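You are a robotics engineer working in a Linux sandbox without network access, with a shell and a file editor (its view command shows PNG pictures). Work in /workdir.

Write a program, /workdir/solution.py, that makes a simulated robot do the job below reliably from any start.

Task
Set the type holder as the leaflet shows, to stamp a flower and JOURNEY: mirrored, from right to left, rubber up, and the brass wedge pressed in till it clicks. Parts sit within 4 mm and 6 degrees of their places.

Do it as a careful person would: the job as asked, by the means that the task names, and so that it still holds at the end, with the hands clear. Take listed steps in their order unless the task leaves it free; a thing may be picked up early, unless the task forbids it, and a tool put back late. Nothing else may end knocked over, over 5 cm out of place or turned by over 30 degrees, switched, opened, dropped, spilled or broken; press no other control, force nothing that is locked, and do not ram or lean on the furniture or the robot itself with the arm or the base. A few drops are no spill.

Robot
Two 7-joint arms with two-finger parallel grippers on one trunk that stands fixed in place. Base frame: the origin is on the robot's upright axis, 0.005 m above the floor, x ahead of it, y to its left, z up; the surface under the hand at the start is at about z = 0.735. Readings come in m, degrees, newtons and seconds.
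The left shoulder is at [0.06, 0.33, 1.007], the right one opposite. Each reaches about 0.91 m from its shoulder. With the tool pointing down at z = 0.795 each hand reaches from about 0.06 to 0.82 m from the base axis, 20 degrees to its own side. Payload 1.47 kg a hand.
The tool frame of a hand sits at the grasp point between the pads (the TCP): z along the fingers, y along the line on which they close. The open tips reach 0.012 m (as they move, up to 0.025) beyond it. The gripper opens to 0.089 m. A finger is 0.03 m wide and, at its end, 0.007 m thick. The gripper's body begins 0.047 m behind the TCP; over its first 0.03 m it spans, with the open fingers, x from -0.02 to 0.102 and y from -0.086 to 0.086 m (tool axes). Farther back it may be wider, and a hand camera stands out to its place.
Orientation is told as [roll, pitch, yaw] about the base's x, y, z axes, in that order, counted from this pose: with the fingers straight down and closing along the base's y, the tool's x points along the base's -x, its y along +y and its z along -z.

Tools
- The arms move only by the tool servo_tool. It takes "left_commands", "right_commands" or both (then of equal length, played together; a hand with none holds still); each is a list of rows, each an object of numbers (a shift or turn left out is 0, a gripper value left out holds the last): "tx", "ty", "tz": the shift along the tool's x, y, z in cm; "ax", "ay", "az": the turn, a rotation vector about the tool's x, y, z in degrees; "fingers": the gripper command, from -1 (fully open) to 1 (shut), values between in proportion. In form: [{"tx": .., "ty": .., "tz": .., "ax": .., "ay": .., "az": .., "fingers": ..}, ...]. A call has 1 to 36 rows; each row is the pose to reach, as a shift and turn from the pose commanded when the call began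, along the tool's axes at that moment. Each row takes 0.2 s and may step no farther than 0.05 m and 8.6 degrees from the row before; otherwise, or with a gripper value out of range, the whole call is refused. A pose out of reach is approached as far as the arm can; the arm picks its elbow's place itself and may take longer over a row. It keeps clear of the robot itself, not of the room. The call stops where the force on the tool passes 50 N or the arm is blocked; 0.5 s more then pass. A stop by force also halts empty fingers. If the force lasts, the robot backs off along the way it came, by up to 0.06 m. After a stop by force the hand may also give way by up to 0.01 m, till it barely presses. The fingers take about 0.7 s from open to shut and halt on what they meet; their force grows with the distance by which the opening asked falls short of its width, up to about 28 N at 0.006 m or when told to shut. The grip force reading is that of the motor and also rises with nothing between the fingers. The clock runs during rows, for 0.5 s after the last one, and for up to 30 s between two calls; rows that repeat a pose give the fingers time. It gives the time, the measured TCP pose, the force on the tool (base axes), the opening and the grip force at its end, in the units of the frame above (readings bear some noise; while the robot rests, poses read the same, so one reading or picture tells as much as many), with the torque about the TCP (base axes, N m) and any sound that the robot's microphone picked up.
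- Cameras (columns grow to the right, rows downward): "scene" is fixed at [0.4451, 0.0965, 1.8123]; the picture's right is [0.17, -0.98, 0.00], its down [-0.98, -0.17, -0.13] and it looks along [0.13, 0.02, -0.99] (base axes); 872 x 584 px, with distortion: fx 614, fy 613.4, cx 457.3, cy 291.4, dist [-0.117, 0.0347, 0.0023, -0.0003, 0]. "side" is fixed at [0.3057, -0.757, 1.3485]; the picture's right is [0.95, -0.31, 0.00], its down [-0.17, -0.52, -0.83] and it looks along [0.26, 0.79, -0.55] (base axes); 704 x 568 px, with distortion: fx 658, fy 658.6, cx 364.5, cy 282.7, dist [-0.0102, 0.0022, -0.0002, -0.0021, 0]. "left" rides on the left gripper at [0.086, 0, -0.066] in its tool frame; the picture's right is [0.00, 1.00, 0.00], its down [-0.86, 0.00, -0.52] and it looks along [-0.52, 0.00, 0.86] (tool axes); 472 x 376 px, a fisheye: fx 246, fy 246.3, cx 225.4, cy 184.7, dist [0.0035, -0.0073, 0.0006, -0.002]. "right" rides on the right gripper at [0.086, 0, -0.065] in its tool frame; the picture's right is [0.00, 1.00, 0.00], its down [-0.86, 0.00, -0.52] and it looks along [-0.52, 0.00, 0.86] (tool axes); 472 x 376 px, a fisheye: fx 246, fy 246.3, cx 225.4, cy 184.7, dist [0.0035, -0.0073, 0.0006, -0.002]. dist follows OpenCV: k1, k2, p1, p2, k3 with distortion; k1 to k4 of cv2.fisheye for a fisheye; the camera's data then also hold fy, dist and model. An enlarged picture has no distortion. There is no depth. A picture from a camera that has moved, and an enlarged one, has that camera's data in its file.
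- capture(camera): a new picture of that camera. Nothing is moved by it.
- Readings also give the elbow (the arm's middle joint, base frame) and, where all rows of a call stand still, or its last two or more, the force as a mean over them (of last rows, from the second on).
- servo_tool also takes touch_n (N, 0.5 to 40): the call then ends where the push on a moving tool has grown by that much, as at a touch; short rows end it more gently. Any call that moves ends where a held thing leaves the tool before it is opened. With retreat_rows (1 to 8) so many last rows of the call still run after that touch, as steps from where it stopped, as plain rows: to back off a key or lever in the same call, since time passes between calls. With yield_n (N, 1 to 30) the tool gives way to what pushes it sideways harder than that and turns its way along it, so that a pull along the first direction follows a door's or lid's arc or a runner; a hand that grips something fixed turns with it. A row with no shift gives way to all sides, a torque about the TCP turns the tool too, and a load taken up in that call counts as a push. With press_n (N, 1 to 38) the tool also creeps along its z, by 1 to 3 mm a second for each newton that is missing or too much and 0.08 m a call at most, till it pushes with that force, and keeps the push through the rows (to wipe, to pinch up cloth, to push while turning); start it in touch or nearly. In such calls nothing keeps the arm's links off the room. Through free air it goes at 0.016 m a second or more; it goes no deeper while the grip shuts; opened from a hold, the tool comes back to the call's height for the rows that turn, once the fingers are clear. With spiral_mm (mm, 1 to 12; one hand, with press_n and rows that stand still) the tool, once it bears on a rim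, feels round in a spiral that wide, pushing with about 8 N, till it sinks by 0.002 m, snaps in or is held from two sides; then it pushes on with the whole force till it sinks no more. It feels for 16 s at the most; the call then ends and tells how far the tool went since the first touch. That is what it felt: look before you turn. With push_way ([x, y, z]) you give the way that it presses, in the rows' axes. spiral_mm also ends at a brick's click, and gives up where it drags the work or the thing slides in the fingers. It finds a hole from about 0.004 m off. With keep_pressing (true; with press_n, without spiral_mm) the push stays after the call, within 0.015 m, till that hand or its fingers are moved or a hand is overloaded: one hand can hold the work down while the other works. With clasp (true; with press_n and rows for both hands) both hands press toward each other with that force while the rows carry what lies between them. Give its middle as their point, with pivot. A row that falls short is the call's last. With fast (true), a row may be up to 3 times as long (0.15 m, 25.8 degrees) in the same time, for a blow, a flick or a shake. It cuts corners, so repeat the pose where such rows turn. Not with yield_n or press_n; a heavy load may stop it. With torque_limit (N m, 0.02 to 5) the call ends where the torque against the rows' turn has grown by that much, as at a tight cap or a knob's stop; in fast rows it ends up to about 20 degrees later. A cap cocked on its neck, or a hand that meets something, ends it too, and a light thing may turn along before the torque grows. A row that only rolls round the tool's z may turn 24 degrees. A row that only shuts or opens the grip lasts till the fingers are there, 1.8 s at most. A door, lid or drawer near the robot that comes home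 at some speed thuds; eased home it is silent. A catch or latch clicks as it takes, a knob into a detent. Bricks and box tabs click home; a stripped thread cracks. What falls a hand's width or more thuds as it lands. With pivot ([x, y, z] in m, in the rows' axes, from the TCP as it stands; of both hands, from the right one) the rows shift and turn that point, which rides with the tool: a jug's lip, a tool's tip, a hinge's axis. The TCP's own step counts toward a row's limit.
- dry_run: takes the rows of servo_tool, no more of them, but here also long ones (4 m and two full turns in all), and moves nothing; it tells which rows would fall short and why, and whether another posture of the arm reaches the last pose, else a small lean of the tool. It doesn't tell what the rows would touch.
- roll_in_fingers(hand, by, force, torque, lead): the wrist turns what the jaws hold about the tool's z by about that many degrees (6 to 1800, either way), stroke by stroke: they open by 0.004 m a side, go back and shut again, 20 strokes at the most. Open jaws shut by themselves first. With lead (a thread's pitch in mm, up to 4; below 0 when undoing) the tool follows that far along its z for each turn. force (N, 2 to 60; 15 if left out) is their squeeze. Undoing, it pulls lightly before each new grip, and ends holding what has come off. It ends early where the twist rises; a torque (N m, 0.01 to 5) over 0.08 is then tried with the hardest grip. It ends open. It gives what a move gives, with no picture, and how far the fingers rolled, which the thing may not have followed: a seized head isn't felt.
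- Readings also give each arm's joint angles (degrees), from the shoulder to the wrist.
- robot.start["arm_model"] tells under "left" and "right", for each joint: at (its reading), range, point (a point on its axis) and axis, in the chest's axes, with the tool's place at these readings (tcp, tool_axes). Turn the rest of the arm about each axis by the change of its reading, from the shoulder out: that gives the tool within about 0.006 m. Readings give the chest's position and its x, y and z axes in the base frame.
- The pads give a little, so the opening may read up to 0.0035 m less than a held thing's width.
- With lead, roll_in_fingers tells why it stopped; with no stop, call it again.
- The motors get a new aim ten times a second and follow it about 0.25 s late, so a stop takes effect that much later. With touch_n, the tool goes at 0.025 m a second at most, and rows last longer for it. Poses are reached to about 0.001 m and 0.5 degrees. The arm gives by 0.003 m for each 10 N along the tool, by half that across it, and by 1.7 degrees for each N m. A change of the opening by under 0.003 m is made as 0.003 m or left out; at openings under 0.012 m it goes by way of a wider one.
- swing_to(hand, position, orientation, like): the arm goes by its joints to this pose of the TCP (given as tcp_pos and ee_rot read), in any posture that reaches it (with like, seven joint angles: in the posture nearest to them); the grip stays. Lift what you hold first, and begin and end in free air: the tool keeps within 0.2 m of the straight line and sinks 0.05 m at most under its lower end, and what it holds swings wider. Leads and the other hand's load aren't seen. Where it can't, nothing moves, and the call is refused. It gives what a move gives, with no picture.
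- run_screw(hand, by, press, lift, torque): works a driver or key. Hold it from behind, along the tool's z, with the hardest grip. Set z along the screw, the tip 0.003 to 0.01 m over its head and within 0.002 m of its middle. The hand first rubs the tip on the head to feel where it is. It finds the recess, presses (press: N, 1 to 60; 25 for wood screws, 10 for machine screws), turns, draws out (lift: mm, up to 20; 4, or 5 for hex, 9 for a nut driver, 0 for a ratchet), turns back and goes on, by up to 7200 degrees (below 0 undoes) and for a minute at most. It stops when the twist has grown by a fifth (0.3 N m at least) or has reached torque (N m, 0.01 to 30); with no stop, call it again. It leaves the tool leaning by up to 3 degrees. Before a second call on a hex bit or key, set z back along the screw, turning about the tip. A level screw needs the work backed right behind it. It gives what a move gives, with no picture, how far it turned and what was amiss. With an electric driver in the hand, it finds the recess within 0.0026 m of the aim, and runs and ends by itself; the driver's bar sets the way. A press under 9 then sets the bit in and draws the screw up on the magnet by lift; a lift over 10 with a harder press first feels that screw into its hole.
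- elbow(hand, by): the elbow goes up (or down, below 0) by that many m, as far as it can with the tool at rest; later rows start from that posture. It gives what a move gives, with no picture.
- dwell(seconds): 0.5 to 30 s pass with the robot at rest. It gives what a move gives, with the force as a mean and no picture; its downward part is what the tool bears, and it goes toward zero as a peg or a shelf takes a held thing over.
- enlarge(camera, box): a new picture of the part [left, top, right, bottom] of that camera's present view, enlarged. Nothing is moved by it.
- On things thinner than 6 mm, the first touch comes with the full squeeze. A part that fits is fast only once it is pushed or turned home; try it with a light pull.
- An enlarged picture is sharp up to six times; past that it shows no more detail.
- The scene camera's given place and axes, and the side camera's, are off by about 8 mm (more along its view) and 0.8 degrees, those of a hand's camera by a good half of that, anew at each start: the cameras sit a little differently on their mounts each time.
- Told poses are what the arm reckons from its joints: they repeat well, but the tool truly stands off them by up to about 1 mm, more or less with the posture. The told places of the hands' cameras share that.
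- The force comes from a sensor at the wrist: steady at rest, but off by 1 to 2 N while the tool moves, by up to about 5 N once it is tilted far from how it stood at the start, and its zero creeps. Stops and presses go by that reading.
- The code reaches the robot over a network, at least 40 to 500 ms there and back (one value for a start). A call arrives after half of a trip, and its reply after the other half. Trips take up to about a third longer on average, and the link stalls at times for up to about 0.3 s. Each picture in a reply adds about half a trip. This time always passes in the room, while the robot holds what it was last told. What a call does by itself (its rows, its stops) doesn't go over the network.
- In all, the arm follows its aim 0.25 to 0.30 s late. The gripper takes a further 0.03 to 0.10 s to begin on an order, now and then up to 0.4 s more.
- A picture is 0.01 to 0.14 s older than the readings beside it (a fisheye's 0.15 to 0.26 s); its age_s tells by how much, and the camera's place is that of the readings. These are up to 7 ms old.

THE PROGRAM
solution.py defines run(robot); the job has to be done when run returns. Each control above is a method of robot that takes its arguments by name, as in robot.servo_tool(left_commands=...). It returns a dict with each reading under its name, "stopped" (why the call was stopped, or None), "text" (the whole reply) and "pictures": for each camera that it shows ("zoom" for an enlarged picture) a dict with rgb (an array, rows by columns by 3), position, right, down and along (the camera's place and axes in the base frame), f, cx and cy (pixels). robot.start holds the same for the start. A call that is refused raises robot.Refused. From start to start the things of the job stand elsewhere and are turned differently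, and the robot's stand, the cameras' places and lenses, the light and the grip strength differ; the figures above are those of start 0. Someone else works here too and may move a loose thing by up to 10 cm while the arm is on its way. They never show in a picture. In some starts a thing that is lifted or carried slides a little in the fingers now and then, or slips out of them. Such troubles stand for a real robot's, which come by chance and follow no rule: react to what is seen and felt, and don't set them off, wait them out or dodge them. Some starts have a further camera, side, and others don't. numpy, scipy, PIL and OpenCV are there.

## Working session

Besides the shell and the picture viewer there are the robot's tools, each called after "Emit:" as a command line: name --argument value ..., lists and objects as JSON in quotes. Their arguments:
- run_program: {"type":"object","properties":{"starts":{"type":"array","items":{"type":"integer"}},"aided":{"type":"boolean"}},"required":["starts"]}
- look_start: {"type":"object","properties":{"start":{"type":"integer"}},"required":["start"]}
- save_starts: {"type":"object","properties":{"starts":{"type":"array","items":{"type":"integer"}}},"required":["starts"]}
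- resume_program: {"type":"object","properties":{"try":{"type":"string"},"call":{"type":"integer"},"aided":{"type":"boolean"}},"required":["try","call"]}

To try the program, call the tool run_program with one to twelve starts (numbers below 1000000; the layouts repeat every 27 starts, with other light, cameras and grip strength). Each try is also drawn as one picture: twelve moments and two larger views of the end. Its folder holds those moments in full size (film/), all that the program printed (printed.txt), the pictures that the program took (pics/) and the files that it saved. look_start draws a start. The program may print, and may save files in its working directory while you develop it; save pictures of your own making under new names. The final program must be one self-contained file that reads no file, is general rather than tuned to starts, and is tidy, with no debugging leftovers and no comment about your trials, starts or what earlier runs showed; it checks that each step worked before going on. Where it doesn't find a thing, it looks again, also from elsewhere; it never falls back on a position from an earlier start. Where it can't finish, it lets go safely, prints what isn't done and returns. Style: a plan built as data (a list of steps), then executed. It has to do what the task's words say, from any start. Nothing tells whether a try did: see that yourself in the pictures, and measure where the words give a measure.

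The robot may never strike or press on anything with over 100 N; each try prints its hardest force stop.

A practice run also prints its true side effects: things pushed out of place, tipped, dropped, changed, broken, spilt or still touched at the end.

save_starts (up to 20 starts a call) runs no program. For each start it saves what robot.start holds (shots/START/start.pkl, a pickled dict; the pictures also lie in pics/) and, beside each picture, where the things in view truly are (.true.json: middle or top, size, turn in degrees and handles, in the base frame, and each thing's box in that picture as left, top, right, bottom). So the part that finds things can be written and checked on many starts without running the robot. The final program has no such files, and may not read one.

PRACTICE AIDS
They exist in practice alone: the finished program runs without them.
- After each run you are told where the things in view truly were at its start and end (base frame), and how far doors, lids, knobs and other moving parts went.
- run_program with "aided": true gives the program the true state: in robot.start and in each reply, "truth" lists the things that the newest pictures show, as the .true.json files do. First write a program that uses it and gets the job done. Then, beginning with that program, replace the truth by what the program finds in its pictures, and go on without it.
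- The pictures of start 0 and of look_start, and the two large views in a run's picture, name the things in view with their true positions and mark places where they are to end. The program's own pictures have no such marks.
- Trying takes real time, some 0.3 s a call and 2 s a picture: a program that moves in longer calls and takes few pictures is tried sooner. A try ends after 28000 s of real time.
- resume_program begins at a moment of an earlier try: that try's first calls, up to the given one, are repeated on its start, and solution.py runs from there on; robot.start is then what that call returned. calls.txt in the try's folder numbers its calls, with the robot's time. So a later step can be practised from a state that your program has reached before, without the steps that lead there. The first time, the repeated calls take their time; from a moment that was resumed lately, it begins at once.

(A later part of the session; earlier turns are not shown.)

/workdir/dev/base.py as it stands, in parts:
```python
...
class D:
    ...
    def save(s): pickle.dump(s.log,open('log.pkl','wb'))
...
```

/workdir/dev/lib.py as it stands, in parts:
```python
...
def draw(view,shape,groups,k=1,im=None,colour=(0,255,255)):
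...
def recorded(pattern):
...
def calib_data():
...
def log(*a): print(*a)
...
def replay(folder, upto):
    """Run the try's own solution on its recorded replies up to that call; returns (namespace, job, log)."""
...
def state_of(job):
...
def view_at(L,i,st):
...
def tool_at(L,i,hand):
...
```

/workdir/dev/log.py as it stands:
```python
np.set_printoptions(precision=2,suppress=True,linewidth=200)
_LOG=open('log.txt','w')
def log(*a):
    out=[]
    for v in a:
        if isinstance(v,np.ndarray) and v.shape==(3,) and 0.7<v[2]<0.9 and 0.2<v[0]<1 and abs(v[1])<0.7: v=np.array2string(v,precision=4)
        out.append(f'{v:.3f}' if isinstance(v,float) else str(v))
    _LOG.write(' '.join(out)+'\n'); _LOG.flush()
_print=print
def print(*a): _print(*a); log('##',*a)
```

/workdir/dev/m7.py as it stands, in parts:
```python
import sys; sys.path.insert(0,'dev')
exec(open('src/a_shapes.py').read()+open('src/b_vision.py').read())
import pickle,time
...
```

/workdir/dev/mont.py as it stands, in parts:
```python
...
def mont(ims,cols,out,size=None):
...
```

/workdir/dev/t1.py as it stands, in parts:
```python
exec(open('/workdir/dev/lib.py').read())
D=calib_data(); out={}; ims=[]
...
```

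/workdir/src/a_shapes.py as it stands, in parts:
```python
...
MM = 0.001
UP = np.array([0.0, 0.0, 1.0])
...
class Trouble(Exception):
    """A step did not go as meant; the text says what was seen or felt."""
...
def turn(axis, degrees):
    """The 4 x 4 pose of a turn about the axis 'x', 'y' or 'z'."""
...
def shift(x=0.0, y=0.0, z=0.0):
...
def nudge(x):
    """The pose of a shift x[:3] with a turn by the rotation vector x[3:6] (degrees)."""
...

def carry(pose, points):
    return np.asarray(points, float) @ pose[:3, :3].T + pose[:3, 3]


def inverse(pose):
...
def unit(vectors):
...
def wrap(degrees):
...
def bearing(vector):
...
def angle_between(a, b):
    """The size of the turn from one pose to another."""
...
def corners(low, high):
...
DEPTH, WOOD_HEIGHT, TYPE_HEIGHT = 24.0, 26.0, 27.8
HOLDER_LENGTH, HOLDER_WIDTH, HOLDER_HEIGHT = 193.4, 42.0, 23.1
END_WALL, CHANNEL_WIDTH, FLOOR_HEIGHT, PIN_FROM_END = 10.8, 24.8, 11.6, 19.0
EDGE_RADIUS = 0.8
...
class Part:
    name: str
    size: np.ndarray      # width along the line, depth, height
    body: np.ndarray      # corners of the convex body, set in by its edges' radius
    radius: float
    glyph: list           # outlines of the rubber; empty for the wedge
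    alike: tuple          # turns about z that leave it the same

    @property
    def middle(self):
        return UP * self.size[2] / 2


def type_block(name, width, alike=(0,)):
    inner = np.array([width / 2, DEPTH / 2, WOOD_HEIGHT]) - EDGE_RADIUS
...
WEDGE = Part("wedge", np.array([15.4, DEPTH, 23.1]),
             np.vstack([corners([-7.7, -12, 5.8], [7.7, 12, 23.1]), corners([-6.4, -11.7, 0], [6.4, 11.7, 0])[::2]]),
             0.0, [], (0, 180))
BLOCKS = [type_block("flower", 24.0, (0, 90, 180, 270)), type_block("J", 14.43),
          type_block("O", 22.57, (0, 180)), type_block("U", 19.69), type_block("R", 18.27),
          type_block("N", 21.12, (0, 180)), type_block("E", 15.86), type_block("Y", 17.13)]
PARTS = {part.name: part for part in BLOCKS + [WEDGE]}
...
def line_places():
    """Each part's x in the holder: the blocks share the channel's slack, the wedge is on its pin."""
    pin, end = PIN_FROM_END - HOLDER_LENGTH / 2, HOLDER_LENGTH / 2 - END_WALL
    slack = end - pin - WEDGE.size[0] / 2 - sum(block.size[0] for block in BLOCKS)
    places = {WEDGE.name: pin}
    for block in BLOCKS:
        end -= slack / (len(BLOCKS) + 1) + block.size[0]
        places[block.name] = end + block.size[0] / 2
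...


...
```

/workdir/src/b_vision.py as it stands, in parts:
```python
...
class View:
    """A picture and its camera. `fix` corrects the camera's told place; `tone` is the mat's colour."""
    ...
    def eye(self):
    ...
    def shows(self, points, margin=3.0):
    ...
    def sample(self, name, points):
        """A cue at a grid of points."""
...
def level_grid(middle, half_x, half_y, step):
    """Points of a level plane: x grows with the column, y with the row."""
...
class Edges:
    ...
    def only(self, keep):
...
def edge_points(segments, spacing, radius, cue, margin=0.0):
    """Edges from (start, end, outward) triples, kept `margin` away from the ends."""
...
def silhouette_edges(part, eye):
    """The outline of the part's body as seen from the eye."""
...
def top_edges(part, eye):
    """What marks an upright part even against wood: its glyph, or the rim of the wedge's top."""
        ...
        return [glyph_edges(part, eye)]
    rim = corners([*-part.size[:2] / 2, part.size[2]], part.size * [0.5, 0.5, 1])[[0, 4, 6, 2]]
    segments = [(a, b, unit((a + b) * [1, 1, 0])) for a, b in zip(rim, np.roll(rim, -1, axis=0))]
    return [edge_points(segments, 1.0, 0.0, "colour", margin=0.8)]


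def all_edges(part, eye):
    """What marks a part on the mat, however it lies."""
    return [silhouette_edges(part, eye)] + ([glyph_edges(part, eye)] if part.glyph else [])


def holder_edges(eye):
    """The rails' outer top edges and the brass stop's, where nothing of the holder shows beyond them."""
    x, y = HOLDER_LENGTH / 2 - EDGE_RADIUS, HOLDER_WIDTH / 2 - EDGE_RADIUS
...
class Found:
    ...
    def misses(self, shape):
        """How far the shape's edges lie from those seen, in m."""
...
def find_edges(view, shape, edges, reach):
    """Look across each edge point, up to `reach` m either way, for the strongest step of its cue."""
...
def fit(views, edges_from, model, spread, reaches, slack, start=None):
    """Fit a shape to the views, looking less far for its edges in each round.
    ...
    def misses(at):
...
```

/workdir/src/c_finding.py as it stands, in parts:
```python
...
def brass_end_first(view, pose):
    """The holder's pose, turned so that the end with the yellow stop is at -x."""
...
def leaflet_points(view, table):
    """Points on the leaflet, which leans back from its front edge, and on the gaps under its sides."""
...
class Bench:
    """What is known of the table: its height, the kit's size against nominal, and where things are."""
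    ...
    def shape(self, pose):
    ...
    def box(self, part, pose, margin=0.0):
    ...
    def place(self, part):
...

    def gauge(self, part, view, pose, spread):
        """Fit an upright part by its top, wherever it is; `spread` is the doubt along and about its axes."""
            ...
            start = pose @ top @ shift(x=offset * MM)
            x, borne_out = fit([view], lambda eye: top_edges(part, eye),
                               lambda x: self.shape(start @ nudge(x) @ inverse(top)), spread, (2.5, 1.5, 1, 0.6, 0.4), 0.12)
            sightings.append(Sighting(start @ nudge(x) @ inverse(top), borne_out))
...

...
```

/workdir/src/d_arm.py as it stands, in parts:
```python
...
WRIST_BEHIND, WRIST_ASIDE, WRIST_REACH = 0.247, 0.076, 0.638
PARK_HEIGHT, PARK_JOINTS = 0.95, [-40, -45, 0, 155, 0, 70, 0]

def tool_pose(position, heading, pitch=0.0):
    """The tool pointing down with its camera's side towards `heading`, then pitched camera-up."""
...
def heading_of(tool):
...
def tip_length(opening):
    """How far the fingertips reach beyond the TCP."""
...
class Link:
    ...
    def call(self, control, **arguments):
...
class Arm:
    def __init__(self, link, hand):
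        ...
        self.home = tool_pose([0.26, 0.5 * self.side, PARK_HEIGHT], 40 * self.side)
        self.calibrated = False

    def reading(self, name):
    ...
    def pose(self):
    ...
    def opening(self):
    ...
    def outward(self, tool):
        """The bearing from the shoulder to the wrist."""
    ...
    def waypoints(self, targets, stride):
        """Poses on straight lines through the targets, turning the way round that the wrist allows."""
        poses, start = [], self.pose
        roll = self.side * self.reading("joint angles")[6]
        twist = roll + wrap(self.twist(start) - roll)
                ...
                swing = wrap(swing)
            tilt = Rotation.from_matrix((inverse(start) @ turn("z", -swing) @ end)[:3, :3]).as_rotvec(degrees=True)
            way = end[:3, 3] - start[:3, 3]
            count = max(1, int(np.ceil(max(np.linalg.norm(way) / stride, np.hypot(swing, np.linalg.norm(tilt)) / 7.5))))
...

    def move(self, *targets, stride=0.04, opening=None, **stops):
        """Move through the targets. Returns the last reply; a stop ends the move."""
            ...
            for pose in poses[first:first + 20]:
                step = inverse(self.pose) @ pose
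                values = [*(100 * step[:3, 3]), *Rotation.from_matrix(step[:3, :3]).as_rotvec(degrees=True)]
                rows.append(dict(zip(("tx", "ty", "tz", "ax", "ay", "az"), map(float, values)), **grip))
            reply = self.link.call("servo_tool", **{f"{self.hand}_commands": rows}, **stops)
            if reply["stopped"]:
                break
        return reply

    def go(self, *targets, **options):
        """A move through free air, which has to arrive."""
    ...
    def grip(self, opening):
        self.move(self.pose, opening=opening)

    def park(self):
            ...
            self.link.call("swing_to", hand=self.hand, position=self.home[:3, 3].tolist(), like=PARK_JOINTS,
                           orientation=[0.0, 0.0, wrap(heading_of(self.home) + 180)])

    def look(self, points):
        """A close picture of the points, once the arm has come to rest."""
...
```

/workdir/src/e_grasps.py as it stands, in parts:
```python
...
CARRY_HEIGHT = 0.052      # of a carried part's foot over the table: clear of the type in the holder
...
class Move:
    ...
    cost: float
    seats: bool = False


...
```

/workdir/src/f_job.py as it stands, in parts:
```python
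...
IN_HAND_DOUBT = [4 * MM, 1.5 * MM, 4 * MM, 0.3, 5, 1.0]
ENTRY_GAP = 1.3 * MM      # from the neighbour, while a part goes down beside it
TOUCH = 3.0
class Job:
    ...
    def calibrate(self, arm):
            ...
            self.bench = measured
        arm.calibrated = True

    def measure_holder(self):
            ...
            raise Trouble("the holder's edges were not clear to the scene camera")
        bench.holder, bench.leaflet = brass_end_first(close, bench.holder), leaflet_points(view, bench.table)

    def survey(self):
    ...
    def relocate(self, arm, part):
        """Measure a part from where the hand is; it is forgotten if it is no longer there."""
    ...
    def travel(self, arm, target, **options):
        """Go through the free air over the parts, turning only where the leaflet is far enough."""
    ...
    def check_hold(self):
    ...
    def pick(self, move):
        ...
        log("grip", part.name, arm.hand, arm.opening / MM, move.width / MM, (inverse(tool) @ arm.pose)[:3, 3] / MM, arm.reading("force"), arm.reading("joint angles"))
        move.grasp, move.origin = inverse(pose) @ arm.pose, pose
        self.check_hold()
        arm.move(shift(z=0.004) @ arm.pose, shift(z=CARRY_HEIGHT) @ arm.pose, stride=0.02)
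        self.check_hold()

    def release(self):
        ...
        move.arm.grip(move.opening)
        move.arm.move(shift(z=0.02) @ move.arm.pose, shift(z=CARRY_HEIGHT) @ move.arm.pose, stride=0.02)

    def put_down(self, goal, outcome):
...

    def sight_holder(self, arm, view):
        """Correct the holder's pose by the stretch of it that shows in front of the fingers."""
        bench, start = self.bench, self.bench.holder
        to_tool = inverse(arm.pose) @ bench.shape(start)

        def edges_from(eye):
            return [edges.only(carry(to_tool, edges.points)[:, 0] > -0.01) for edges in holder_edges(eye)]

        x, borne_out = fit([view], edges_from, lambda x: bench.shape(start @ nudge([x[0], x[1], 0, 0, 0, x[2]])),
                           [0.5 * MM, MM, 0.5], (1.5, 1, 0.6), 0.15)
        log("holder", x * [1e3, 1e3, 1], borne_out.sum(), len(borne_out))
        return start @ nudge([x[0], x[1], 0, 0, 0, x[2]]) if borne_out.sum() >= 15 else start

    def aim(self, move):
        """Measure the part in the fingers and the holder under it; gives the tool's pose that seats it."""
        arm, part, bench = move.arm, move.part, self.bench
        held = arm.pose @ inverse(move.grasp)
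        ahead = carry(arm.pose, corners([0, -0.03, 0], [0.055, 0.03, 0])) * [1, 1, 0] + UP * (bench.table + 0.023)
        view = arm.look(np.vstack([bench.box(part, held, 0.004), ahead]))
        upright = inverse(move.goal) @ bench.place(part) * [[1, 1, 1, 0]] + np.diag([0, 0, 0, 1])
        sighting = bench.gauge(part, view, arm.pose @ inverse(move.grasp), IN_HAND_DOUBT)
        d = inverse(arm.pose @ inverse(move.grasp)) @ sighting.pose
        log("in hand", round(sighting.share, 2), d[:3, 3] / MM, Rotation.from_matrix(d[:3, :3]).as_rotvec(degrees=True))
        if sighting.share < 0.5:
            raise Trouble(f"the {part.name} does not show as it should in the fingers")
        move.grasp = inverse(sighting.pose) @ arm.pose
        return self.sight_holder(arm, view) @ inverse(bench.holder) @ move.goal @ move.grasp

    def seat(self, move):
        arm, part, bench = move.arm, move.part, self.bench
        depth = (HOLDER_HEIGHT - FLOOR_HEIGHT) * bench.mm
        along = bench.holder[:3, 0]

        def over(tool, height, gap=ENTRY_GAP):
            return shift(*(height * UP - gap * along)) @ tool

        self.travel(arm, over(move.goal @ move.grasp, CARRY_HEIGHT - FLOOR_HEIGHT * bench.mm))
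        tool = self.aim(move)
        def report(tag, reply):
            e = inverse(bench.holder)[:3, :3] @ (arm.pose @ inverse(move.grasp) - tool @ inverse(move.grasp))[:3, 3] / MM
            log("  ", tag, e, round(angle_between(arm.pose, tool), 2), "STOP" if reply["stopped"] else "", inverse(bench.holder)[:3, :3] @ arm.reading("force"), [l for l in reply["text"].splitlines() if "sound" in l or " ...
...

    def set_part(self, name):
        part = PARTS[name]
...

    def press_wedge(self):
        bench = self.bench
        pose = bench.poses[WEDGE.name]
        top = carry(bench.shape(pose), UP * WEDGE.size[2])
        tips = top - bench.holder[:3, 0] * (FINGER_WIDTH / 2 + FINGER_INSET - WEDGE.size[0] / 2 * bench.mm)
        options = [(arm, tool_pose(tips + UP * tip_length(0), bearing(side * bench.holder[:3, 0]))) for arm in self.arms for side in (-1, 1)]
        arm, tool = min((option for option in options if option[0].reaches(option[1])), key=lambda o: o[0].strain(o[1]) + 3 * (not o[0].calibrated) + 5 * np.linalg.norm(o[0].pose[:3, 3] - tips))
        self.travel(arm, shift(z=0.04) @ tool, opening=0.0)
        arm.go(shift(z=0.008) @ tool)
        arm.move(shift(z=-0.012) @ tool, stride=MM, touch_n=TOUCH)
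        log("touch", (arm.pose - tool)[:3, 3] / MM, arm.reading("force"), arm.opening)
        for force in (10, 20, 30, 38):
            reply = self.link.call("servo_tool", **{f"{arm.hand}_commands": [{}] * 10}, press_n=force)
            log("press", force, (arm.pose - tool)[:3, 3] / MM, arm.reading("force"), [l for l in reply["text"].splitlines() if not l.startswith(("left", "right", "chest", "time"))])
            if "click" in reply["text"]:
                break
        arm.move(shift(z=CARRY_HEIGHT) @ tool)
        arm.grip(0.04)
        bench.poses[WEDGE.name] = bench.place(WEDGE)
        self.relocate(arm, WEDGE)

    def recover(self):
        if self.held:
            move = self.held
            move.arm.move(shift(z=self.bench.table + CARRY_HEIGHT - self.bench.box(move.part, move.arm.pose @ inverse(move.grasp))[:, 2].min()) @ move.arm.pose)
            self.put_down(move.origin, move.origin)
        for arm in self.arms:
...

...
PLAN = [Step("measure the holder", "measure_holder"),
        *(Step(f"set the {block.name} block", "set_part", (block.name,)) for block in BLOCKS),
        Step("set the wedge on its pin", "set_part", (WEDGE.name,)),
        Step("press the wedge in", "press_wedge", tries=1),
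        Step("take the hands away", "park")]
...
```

```bash
cd /workdir && ls start0 start0/pics pics | head -30; python3 -c "
from PIL import Image
im=Image.open('start0/pics/000_scene.png'); print(im.size)
im.crop((300,130,700,400)).resize((1400,945),Image.LANCZOS).save('my/m.png')"; cat start0/pics/000_scene.json | head -c 1500
```

```text
pics:

start0:
pics

start0/pics:
000_left.json
000_left.png
000_right.json
000_right.png
000_scene.json
000_scene.png
000_side.json
000_side.png
(872, 584)
{"position": [0.4451, 0.0965, 1.8123], "right": [0.1739, -0.9848, 0.0], "down": [-0.9759, -0.1723, -0.1337], "along": [0.1317, 0.0232, -0.991], "f": 614.0, "cx": 457.3, "cy": 291.4, "fy": 613.4, "dist": [-0.117, 0.0347, 0.0023, -0.0003, 0], "model": "radial", "age_s": 0.073}
```

View /workdir/my/m.png

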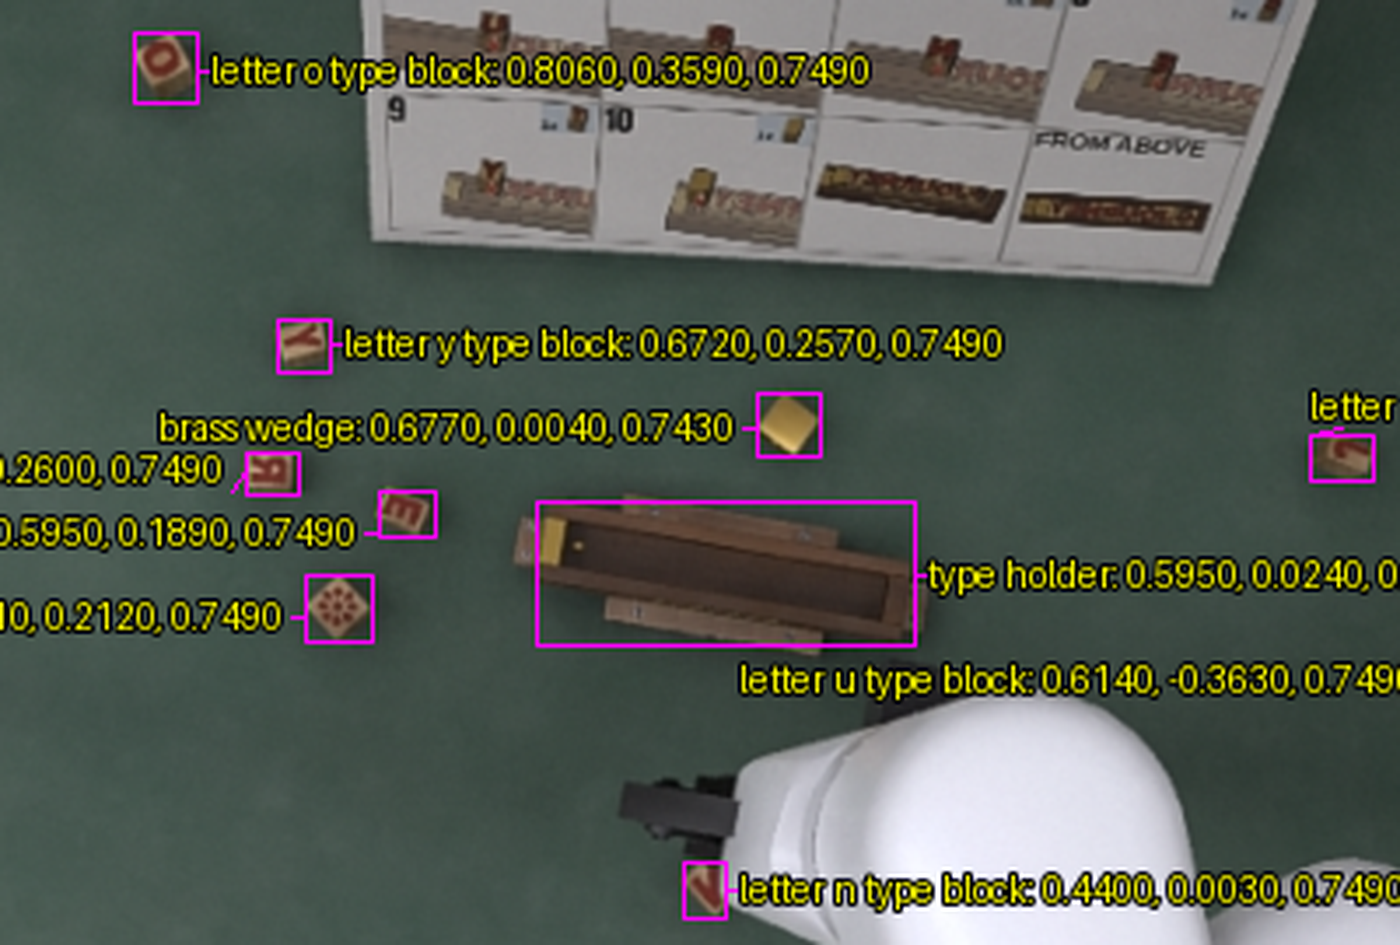

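```bash
cd /workdir && cp -r src dev/src_011 && python3 - <<'E'
import re
def sub(f,a,b):
    t=open(f).read(); assert t.count(a)==1,(f,a,t.count(a)); open(f,'w').write(t.replace(a,b))
f='src/d_arm.py'
sub(f,'''        self.calibrated = False
''','''        self.aim = self.pose    # the pose it is told to hold; the readings scatter about that
        self.calibrated = False
''')
sub(f,"poses, start = [], self.pose\n","poses, start = [], self.aim\n")
sub(f,'''                step = inverse(self.pose) @ pose
                values = [*(100 * step[:3, 3]), *Rotation.from_matrix(step[:3, :3]).as_rotvec(degrees=True)]
''','''                values = motion(inverse(self.aim) @ pose) * [100, 100, 100, 1, 1, 1]
''')
sub(f,'''            if reply["stopped"]:
                break
        return reply
''','''            miss = motion(inverse(pose) @ self.pose)
            arrived = not reply["stopped"] and np.abs(miss / ARRIVAL).max() < 1
            self.aim = pose @ nudge(0.15 * miss) if arrived else self.pose
            if reply["stopped"]:
                break
        return reply
''')
sub(f,"self.move(self.pose, opening=opening)","self.move(self.aim, opening=opening)")
sub(f,'''                           orientation=[0.0, 0.0, wrap(heading_of(self.home) + 180)])
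''','''                           orientation=[0.0, 0.0, wrap(heading_of(self.home) + 180)])
            self.aim = self.pose
''')
sub(f,'''            tilt = Rotation.from_matrix((inverse(start) @ turn("z", -swing) @ end)[:3, :3]).as_rotvec(degrees=True)
''','''            tilt = motion(inverse(start) @ turn("z", -swing) @ end)[3:]
''')
sub(f,"PARK_HEIGHT, PARK_JOINTS","ARRIVAL = np.array([2 * MM] * 3 + [1.0] * 3)\nPARK_HEIGHT, PARK_JOINTS")
f='src/a_shapes.py'
sub(f,'''def carry(pose''','''def motion(pose):
    """The x whose nudge is this pose."""
    return np.concatenate([pose[:3, 3], Rotation.from_matrix(pose[:3, :3]).as_rotvec(degrees=True)])


def carry(pose''')
sub(f,"end -= slack / (len(BLOCKS) + 1) + block.size[0]","end -= slack / (len(BLOCKS) + 4) + block.size[0]")
f='src/b_vision.py'
sub(f,'''    rim = corners([*-part.size[:2] / 2, part.size[2]], part.size * [0.5, 0.5, 1])[[0, 4, 6, 2]]
    segments = [(a, b, unit((a + b) * [1, 1, 0])) for a, b in zip(rim, np.roll(rim, -1, axis=0))]
    return [edge_points(segments, 1.0, 0.0, "colour", margin=0.8)]
''','''    rim = corners([*-part.size[:2] / 2, part.size[2]], part.size * [0.5, 0.5, 1])[[0, 4, 6, 2]]
    segments = [(a, b, unit((a + b) * [1, 1, 0])) for a, b in zip(rim, np.roll(rim, -1, axis=0))]
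    return [edge_points(segments, 1.0, 0.0, "colour", margin=0.8)]


def held_edges(part, eye):
    """What marks an upright part in the fingers, whose pads hide the sides of the wedge's top."""
    if part.glyph:
        return top_edges(part, eye)
    top, body = top_edges(part, eye)[0], replace(silhouette_edges(part, eye), cue="colour")
    return [top.only(np.abs(top.points[:, 1]) < DEPTH / 2 - 1), body.only(body.points[:, 2] < part.size[2] - 3)]
''')
f='src/c_finding.py'
sub(f,"def gauge(self, part, view, pose, spread):","def gauge(self, part, view, pose, spread, edges=top_edges):")
sub(f,"lambda eye: top_edges(part, eye),\n","lambda eye: edges(part, eye),\n")
E
cat > dev/t3.py <<'E'
exec(open('/workdir/dev/lib.py').read())
ims=[]
for i in (310,334):
    ns,job,L=replay('011_start4',i-2)
    st=state_of(job); b=Bench(**st['bench'])
    v=view_at(L,i,st); held=tool_at(L,i,'left')@inverse(job.held.grasp)
    s=b.gauge(WEDGE,v,held,IN_HAND_DOUBT,held_edges)
    print(s.share,motion(inverse(held)@s.pose)*[1e3,1e3,1e3,1,1,1])
    sh=b.shape(s.pose); im=draw(v,sh,held_edges(WEDGE,carry(inverse(sh),v.eye)),k=2)
    sh=b.shape(b.holder); im=draw(v,sh,holder_edges(carry(inverse(sh),v.eye)),k=2,im=im,colour=(255,0,255))
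    for n in 'EY':
        s=b.gauge(PARTS[n],v,b.poses[n],[4*MM,1.5*MM,0.01*MM,.1,.1,2]); print(n,s.share,motion(inverse(b.place(PARTS[n]))@s.pose)*[1e3,1e3,1e3,1,1,1])
    ims.append(im[:,200:760])
mont(ims,3,'/workdir/my/m.png')
E
python3 dev/t3.py
```

```text
1.0 [ 0.2273 -0.5116  0.0688 -0.0569 -0.988   0.1335]
E 1.0 [ 1.9204  0.5314  1.0939 -0.0343 -0.4033 -0.2677]
Y 0.9838709677419355 [ 0.082   0.5688  0.5857 -0.0271 -1.1172 -0.1787]
1.0 [ 0.3602  0.7754 -0.4807 -0.0073 -1.0258  0.0073]
E 1.0 [ 1.964   0.7635  1.0941 -0.0344 -0.403  -0.2245]
Y 1.0 [ 1.13    0.7479  0.606  -0.0208 -1.1167 -0.8941]
```

View /workdir/my/m.png

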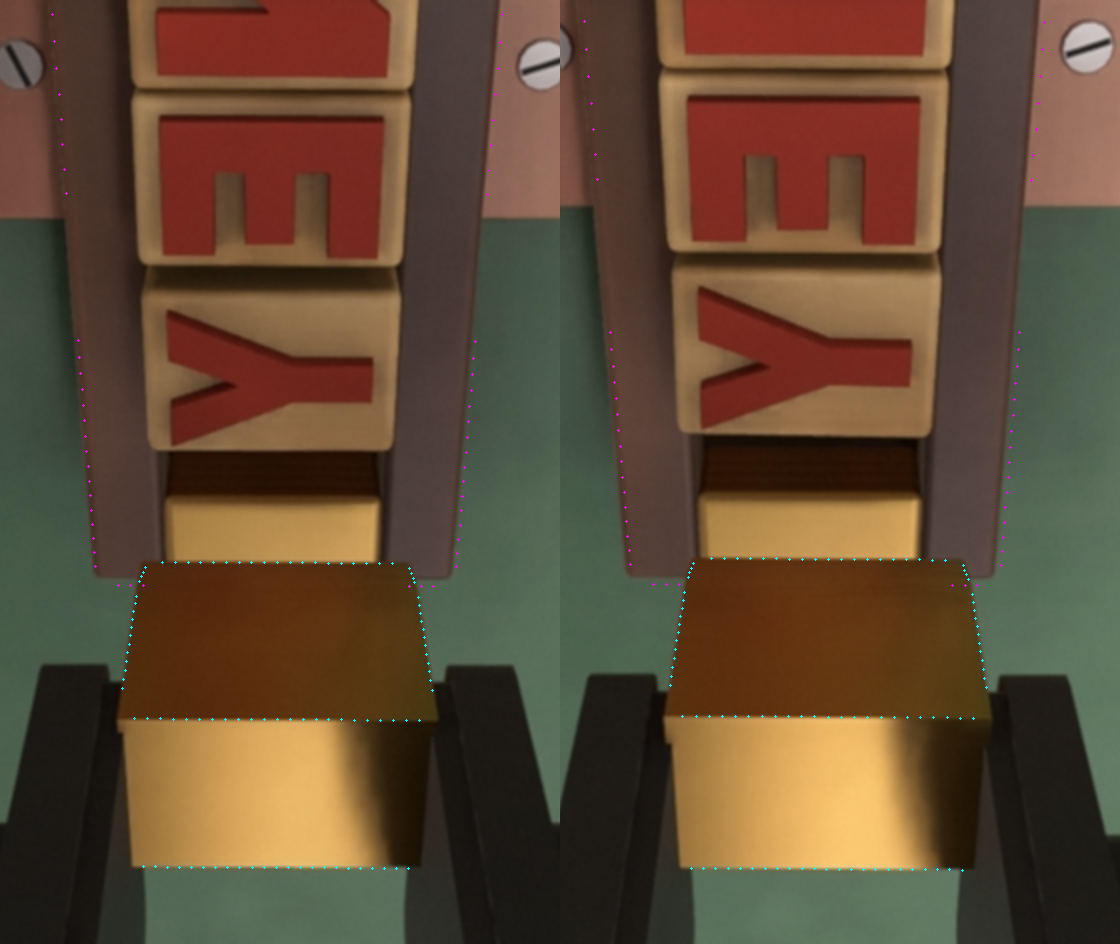

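```bash
cd /workdir && cat > dev/t3.py <<'E'
exec(open('/workdir/dev/lib.py').read())
L=recorded('011_*')[4]; st=pickle.load(open('/workdir/my/st011.pkl','rb')); b=Bench(**st['bench'])
ims=[]
for i,(name,k,r) in enumerate(L):
    if name=='enlarge' and k['camera']!='scene':
        v=view_at(L,i,st); sh=b.shape(b.holder); eye=carry(inverse(sh),v.eye)
        if np.hypot(eye[0],eye[1])>220 or v.picture['f']>1000 : continue
        out=[]
        G=holder_edges(eye)
        for tag,g,sel in (('brassend',0,lambda e:e.outward[:,0]<-0.9),('woodend',0,lambda e:e.outward[:,0]>0.9),('stop',1,lambda e:e.outward[:,0]>0.9),('side+',0,lambda e:e.outward[:,1]>0.9),('side-',0,lambda e:e.outward[:,1]<-0.9)):
            f=find_edges(v,sh,G[g].only(sel(G[g])),2*MM)
            if f is not None and f.clear.sum()>3: m=f.misses(sh)[f.clear]/MM; out.append(f'{tag} {np.median(m):5.2f}±{m.std():.2f}')
        print(i,k['camera'][0],eye.round(0),' '.join(out))
E
python3 dev/t3.py
```

```text
6 r [-34. 107. 294.] brassend  0.44±0.95 woodend -0.13±0.02 side-  0.02±0.07
9 r [130.   1. 155.] brassend -0.23±0.06 side+ -0.15±0.21 side-  0.02±0.07
12 r [-32.  37. 180.] brassend -0.20±0.33 woodend  0.32±0.03 side- -0.05±0.07
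15 r [-13. 107. 154.] brassend -0.89±1.10 woodend  0.07±0.01 side-  0.17±0.27
18 r [  5. -36. 287.] brassend -0.09±0.07 woodend  0.06±0.12 side+ -0.05±0.12
21 r [ 15.  15. 180.] brassend  0.09±0.02 woodend -0.07±0.17 side+ -0.64±0.29 side-  0.08±0.07
24 r [-107.  -53.  154.] woodend -0.20±0.02 stop -0.39±0.03 side+ -0.01±0.09
27 r [-85. -30. 276.] brassend -0.07±0.03 woodend -0.18±0.11 side+ -0.66±0.13
49 r [-26.  -6. 161.] woodend  1.75±0.00 side+ -0.33±0.07 side-  0.20±0.04
73 r [-50.  -6. 164.] side+ -0.30±0.10 side-  0.18±0.98
89 l [ 40.  41. 299.] brassend  0.82±0.20 woodend -0.70±0.27 side-  0.12±0.28
92 l [  40. -104.  158.] brassend  0.60±0.01 woodend -0.79±0.10 side+ -0.16±0.23
95 l [-23.  -5. 180.] brassend  0.79±0.11 woodend -0.57±0.07 side+ -0.68±0.28 side-  0.45±0.30
98 l [ 47.   7. 157.] brassend  1.07±0.01 side+  0.06±0.43 side- -0.07±0.21
101 l [-42. -39. 286.] brassend  0.45±0.04 woodend -0.22±0.03 side+ -0.45±0.22
104 l [ 34.  16. 180.] brassend  0.42±0.01 woodend -0.64±0.19 side+ -0.88±0.59 side-  0.10±0.24
107 l [-125.   23.  156.] woodend -0.85±0.27 stop -1.18±0.07 side-  0.27±0.29
110 l [-92.  29. 278.] brassend  0.99±0.17 woodend -1.03±0.09 stop -1.40±0.07 side-  0.29±0.28
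137 r [-66.  -7. 163.] side+ -1.70±0.54 side-  2.15±0.05
161 r [-89.  -6. 163.] woodend -0.77±0.10 side-  2.08±0.12
185 l [ 73.   1. 158.] side+ -1.11±1.59
209 l [ 54.   1. 158.] brassend -2.13±0.00 side+ -0.80±0.97 side-  1.01±0.31
233 r [-148.   -5.  163.] stop -1.11±0.03 side+ -0.13±0.10 side- -0.09±0.02
257 l [ 16.   1. 158.] side+ -0.20±0.07 side-  0.28±0.02
310 l [ -0.   0. 157.] brassend  0.94±0.01 side+ -0.39±0.07 side-  0.42±0.03
334 l [ -2.  -1. 155.] brassend  0.94±0.03 side+ -0.65±0.06 side-  0.62±0.03
```

```bash
cd /workdir && cat dev/t1.py | head -40
```

```text
exec(open('/workdir/dev/lib.py').read())
D=calib_data(); out={}; ims=[]
for n,d in D.items():
    t=time.time(); T=truth(n)
    tone=mat_tone(d['scene'],level_grid([0.55,-0.05,0.745],0.2,0.35,0.004))
    sv=View(d['scene'],np.eye(4),tone)
    H=match_holder(sv,np.array([0.58,-0.05,0.735]),0.3,range(-180,0,3),(0.97,1.04),0.003)[0]
    H=brass_end_first(sv,H); t1=time.time()-t
    print(f"{n} {H[:3,3]} {bearing(H[:3,0]):.0f} {T.get('holder',{}).get('centre')} {T.get('holder',{}).get('yaw')} {T['O']['foot_top_z']} {t1:.1f}s")
    res={}
    for hand in ('right','left'):
        pics=d[hand]; fix=np.eye(4); t=time.time()
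        tones=[mat_tone(p,level_grid(H[:3,3],0.12,0.15,0.004)) for p in pics]
        views=[View(p,fix,t) for p,t in zip(pics,tones)]
        B=Bench(0.735,holder=H); share=B.calibrate(views,0.02,0.03); sh=B.shape(B.holder)
        print('   ',hand,np.round(sh[:3,3],4),round(bearing(sh[:3,0]),2),'s',round(B.scale,4),np.round(fix[:3,3]*1e3,1),round(angle_between(fix,np.eye(4)),2),round(share,2),round(time.time()-t,1))
        res[hand]=(sh.copy(),fix.copy(),tones)
    out[n]=res
pickle.dump(out,open('my/calib.pkl','wb'))
```

```bash
cd /workdir && cat > dev/t3.py <<'E'
exec(open('/workdir/dev/lib.py').read())
D=calib_data(); C=pickle.load(open('my/calib.pkl','rb'))
# average rectified pictures of the ends at several heights over all starts and views
def avg(z,x0,sel=lambda eye:True):
    acc=[];
    for n in D:
        if n==1: continue
        for hand in ('right','left'):
            sh,fix,tones=C[n][hand]
            for p,t in zip(D[n][hand],tones):
                v=View(p,fix,t); g=carry(sh,level_grid([x0,0,z],16,16,0.1))
                if v.shows(g).all() and sel(carry(inverse(sh),v.eye)):
                    a=v.sample('colour',g); acc.append(a-np.median(a,axis=(0,1)))
    return np.clip(np.exp(np.mean(acc,axis=0))*70,0,255).astype(np.uint8)
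ims=[]
for z,x0 in ((23.1,-83),(21.5,-78),(20,-78),(18.5,-78),(17,-78),(14,-78),(11.6,-78),(23.1,85)):
    im=avg(z,x0).copy()
    for x in np.arange(-15,16,1): im[310-(8 if (x+x0)%5==0 else 0):,160+x*10]=255
    cv2.putText(im,f'z{z} x0 {x0}',(5,15),0,0.5,(255,255,255),1); ims.append(im)
mont(ims,4,'/workdir/my/m.png',390)
E
python3 dev/t3.py
```

```text
(no output)
```

View /workdir/my/m.png

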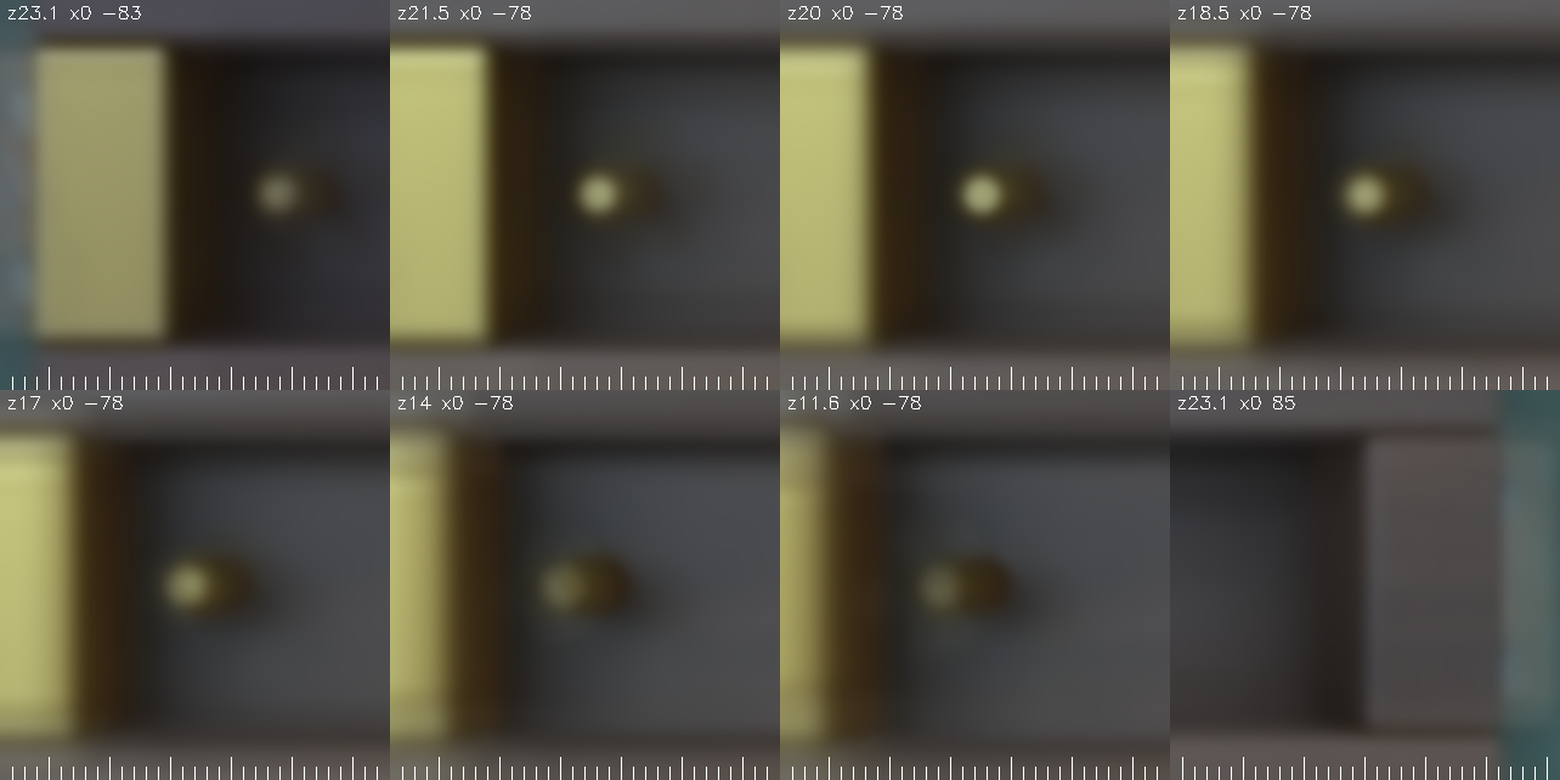

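```bash
cd /workdir && cat > dev/ed.py <<'E'
def sub(f,a,b):
    f='/workdir/src/'+f; t=open(f).read(); assert t.count(a)==1,(f,a,t.count(a)); open(f,'w').write(t.replace(a,b))
def between(f,a,b,new):
    f='/workdir/src/'+f; t=open(f).read(); assert t.count(a)==1,(a,t.count(a)); i=t.index(a); j=t.index(b,i+1) if b else len(t); open(f,'w').write(t[:i]+new+t[j:])
E
python3 - <<'E'
exec(open('/workdir/dev/ed.py').read())
sub('a_shapes.py',"= 10.8, 24.8, 11.6, 19.0","= 11.4, 24.8, 11.6, 19.5")
sub('d_arm.py',"        self.calibrated = False\n","        self.holder = None      # where its camera found the holder; None until it is calibrated\n")
sub('d_arm.py',"    @property\n    def opening(self):","    @property\n    def calibrated(self):\n        return self.holder is not None\n\n    @property\n    def opening(self):")
sub('e_grasps.py',"    seats: bool = False\n","    seats: bool\n")
f='f_job.py'
sub(f,"        arm.calibrated = True\n","        arm.holder = measured.holder\n")
sub(f,"        bench.holder, bench.leaflet = brass_end_first(close, bench.holder), leaflet_points(view, bench.table)\n",
"""        if brass_end_first(close, bench.holder) is not bench.holder:
            raise Trouble("the holder's ends were mistaken")
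        bench.leaflet = leaflet_points(view, bench.table)
""")
sub(f,"ENTRY_GAP = 1.3 * MM ","ENTRY_GAP = 2.0 * MM ")
between(f,"    def sight_holder","    def set_part",'''    def sight_holder(self, arm, view):
        """The holder's pose, corrected by the stretch of it that shows in front of the fingers."""
        bench, to_tool = self.bench, inverse(arm.pose) @ self.bench.shape(arm.holder)

        def edges_from(eye):
            return [edges.only(carry(to_tool, edges.points)[:, 0] > -0.01) for edges in holder_edges(eye)]

        def moved(x):
            return arm.holder @ nudge([x[0], x[1], 0, 0, 0, x[2]])

        x, borne_out = fit([view], edges_from, lambda x: bench.shape(moved(x)), [0.5 * MM, MM, 0.5], (1.5, 1, 0.6), 0.15)
        log("holder", x * [1e3, 1e3, 1], borne_out.sum(), len(borne_out))
        return moved(x) if borne_out.sum() >= 15 else arm.holder

    def aim(self, move):
        """Measure the part in the fingers and the holder under it; gives the tool's pose that seats it."""
        arm, part, bench = move.arm, move.part, self.bench
        self.travel(arm, shift(z=CARRY_HEIGHT - FLOOR_HEIGHT * bench.mm) @ move.goal @ move.grasp)
        held = arm.pose @ inverse(move.grasp)
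        ahead = carry(arm.pose, corners([0, -0.03, 0], [0.055, 0.03, 0])) * [1, 1, 0] + UP * (bench.table + 0.023)
        view = arm.look(np.vstack([bench.box(part, held, 0.004), ahead]))
        self.check_hold()
        sighting = bench.gauge(part, view, held, IN_HAND_DOUBT, held_edges)
        log("in hand", round(sighting.share, 2), motion(inverse(held) @ sighting.pose) * [1e3, 1e3, 1e3, 1, 1, 1])
        if sighting.share < 0.5:
            raise Trouble(f"the {part.name} does not show as it should in the fingers")
        move.grasp = inverse(sighting.pose) @ arm.pose
        return self.sight_holder(arm, view) @ inverse(bench.holder) @ move.goal @ move.grasp

    def lower(self, move, tool):
        """Feel the part down beside the line, up to it, and onto the floor or pin. Tells whether it got in."""
        arm, bench = move.arm, self.bench
        rim = (HOLDER_HEIGHT - FLOOR_HEIGHT) * bench.mm
        closing = rim + 0.002 if move.part is WEDGE else 0.003
        beside = shift(*-ENTRY_GAP * bench.holder[:3, 0]) @ tool

        def descend(pose, height, stride, force):
            reply = arm.move(shift(z=height) @ pose, stride=stride, touch_n=force)
            e = inverse(bench.holder)[:3, :3] @ (arm.pose @ inverse(move.grasp) - tool @ inverse(move.grasp))[:3, 3] / MM
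            log("  ", round(height / MM, 1), e, "STOP" if reply["stopped"] else "", inverse(bench.holder)[:3, :3] @ arm.reading("force"), *[l for l in reply["text"].splitlines() if "sound" in l or "click" in l])
            return arm.pose[2, 3] - tool[2, 3]

        arm.move(shift(z=0.034) @ beside)
        if descend(beside, rim + 0.002, 0.002, TOUCH) > rim + 0.0035:
            return False
        if move.part is not WEDGE and descend(beside, closing, MM, 2 * TOUCH) > rim - 0.004:
            return False
        descend(tool, closing, 0.7 * MM, TOUCH)
        return descend(shift(z=tool[2, 3] - arm.aim[2, 3]) @ arm.aim, -0.003, MM, 1.5 * TOUCH) < rim - 0.004

    def seat(self, move):
        arm, part, bench = move.arm, move.part, self.bench
        for aside in (0, MM, -MM):
            if self.lower(move, shift(*aside * bench.holder[:3, 1]) @ self.aim(move)):
                break
            arm.move(shift(z=0.015) @ arm.aim)
        else:
            raise Trouble(f"the {part.name} does not go into the channel")
        self.check_hold()
        bench.poses[part.name] = arm.pose @ inverse(move.grasp)
        self.release()
        self.relocate(arm, part)
        log("seated", part.name, (inverse(bench.place(part)) @ bench.poses[part.name])[:3, 3] / MM, angle_between(move.goal, bench.poses[part.name]))

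''')
sub(f,"        move.grasp, move.origin = inverse(pose) @ arm.pose, pose\n","        move.grasp, self.origin = inverse(pose) @ arm.pose, pose\n")
sub(f,"self.put_down(move.origin, move.origin)","self.put_down(self.origin, self.origin)")
sub(f,"arm.move(shift(z=0.004) @ arm.pose, shift(z=CARRY_HEIGHT) @ arm.pose, stride=0.02)","arm.move(shift(z=0.004) @ arm.aim, shift(z=CARRY_HEIGHT) @ arm.aim, stride=0.02)")
sub(f,"move.arm.move(shift(z=0.02) @ move.arm.pose, shift(z=CARRY_HEIGHT) @ move.arm.pose, stride=0.02)","move.arm.move(shift(z=0.02) @ move.arm.aim, shift(z=CARRY_HEIGHT) @ move.arm.aim, stride=0.02)")
between(f,"    def press_wedge","    def recover",'''    def press_wedge(self):
        bench = self.bench
        top = carry(bench.shape(bench.poses[WEDGE.name]), UP * WEDGE.size[2])
        tool = tool_pose(top - 0.002 * bench.holder[:3, 0] + UP * tip_length(0), bearing(bench.holder[:3, 1]))
        arm = min(self.arms, key=lambda arm: np.linalg.norm(arm.pose[:3, 3] - top))
        self.travel(arm, shift(z=0.04) @ tool, opening=0.0)
        arm.go(shift(z=0.008) @ tool)
        arm.move(shift(z=-0.012) @ tool, stride=MM, touch_n=TOUCH)
        log("touch", (arm.pose - tool)[:3, 3] / MM, arm.reading("force"), arm.opening)
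        for _ in range(14):
            force = arm.reading("force")
            step = inverse(arm.aim)[:3, :3] @ np.array([0.04 * force[0], 0.04 * force[1], -0.15])
            reply = self.link.call("servo_tool", **{f"{arm.hand}_commands": [dict(zip(("tx", "ty", "tz"), map(float, step)))] * 2})
            log("press", (arm.pose - tool)[:3, 3] / MM, arm.reading("force"), arm.reading("moment"), [l for l in reply["text"].splitlines() if not l.startswith(("left", "right", "chest", "time"))], [k for k in reply if not k.startswith(("left", "right", "chest", "time"))])
            if arm.reading("force")[2] > 36:
                break
        arm.aim = arm.pose
        arm.move(shift(z=CARRY_HEIGHT) @ tool)
        arm.grip(0.04)
        bench.poses[WEDGE.name] = bench.place(WEDGE)
        self.relocate(arm, WEDGE)

''')
E
cat > dev/resume.py <<'E'
import pickle as _pk
def run(robot):
    st=_pk.load(open('/workdir/my/resume.pkl','rb')); now=robot.start
    robot.start=st['start']; job=Job(robot); job.link.readings=now
    job.bench=Bench(**st['bench']); job.scene_fix[:]=st['scene_fix']
    for a in job.arms:
        s=st['arms'][a.hand]; a.camera.fix[:]=s['fix']; a.camera.tone=s['tone']; a.holder=s['holder']; a.aim=a.pose
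    for step in PLAN[st['step']:]:
        for _ in range(step.tries):
            try:
                getattr(job, step.action)(*step.arguments); break
            except Trouble as trouble:
                print(f"{step.text}: {trouble}"); job.recover()
        else: return
E
cat > dev/t3.py <<'E'
exec(open('/workdir/dev/lib.py').read())
ns,job,L=replay('011_start4',298)
print([(i,L[i][0]) for i in range(294,302)])
st=state_of(job); st['start']=L[0][2]; st['step']=9
H=st['bench']['holder']; st['arms']['right']['holder']=H; st['arms']['left']['holder']=shift(0.0003,-0.0008,0.0004)@H@turn('z',0.18)
pickle.dump(st,open('/workdir/my/resume.pkl','wb')); print(st['bench']['poses']['wedge'])
E
python3 dev/t3.py; python3 dev/build.py dev/log.py dev/resume.py
```

```text
[(294, 'servo_tool'), (295, 'servo_tool'), (296, 'servo_tool'), (297, 'servo_tool'), (298, 'swing_to'), (299, 'capture'), (300, 'servo_tool'), (301, 'dwell')]
[[ 0.     -1.     -0.      0.42  ]
 [ 1.      0.      0.      0.    ]
 [ 0.     -0.      1.      0.7429]
 [ 0.      0.      0.      1.    ]]
```

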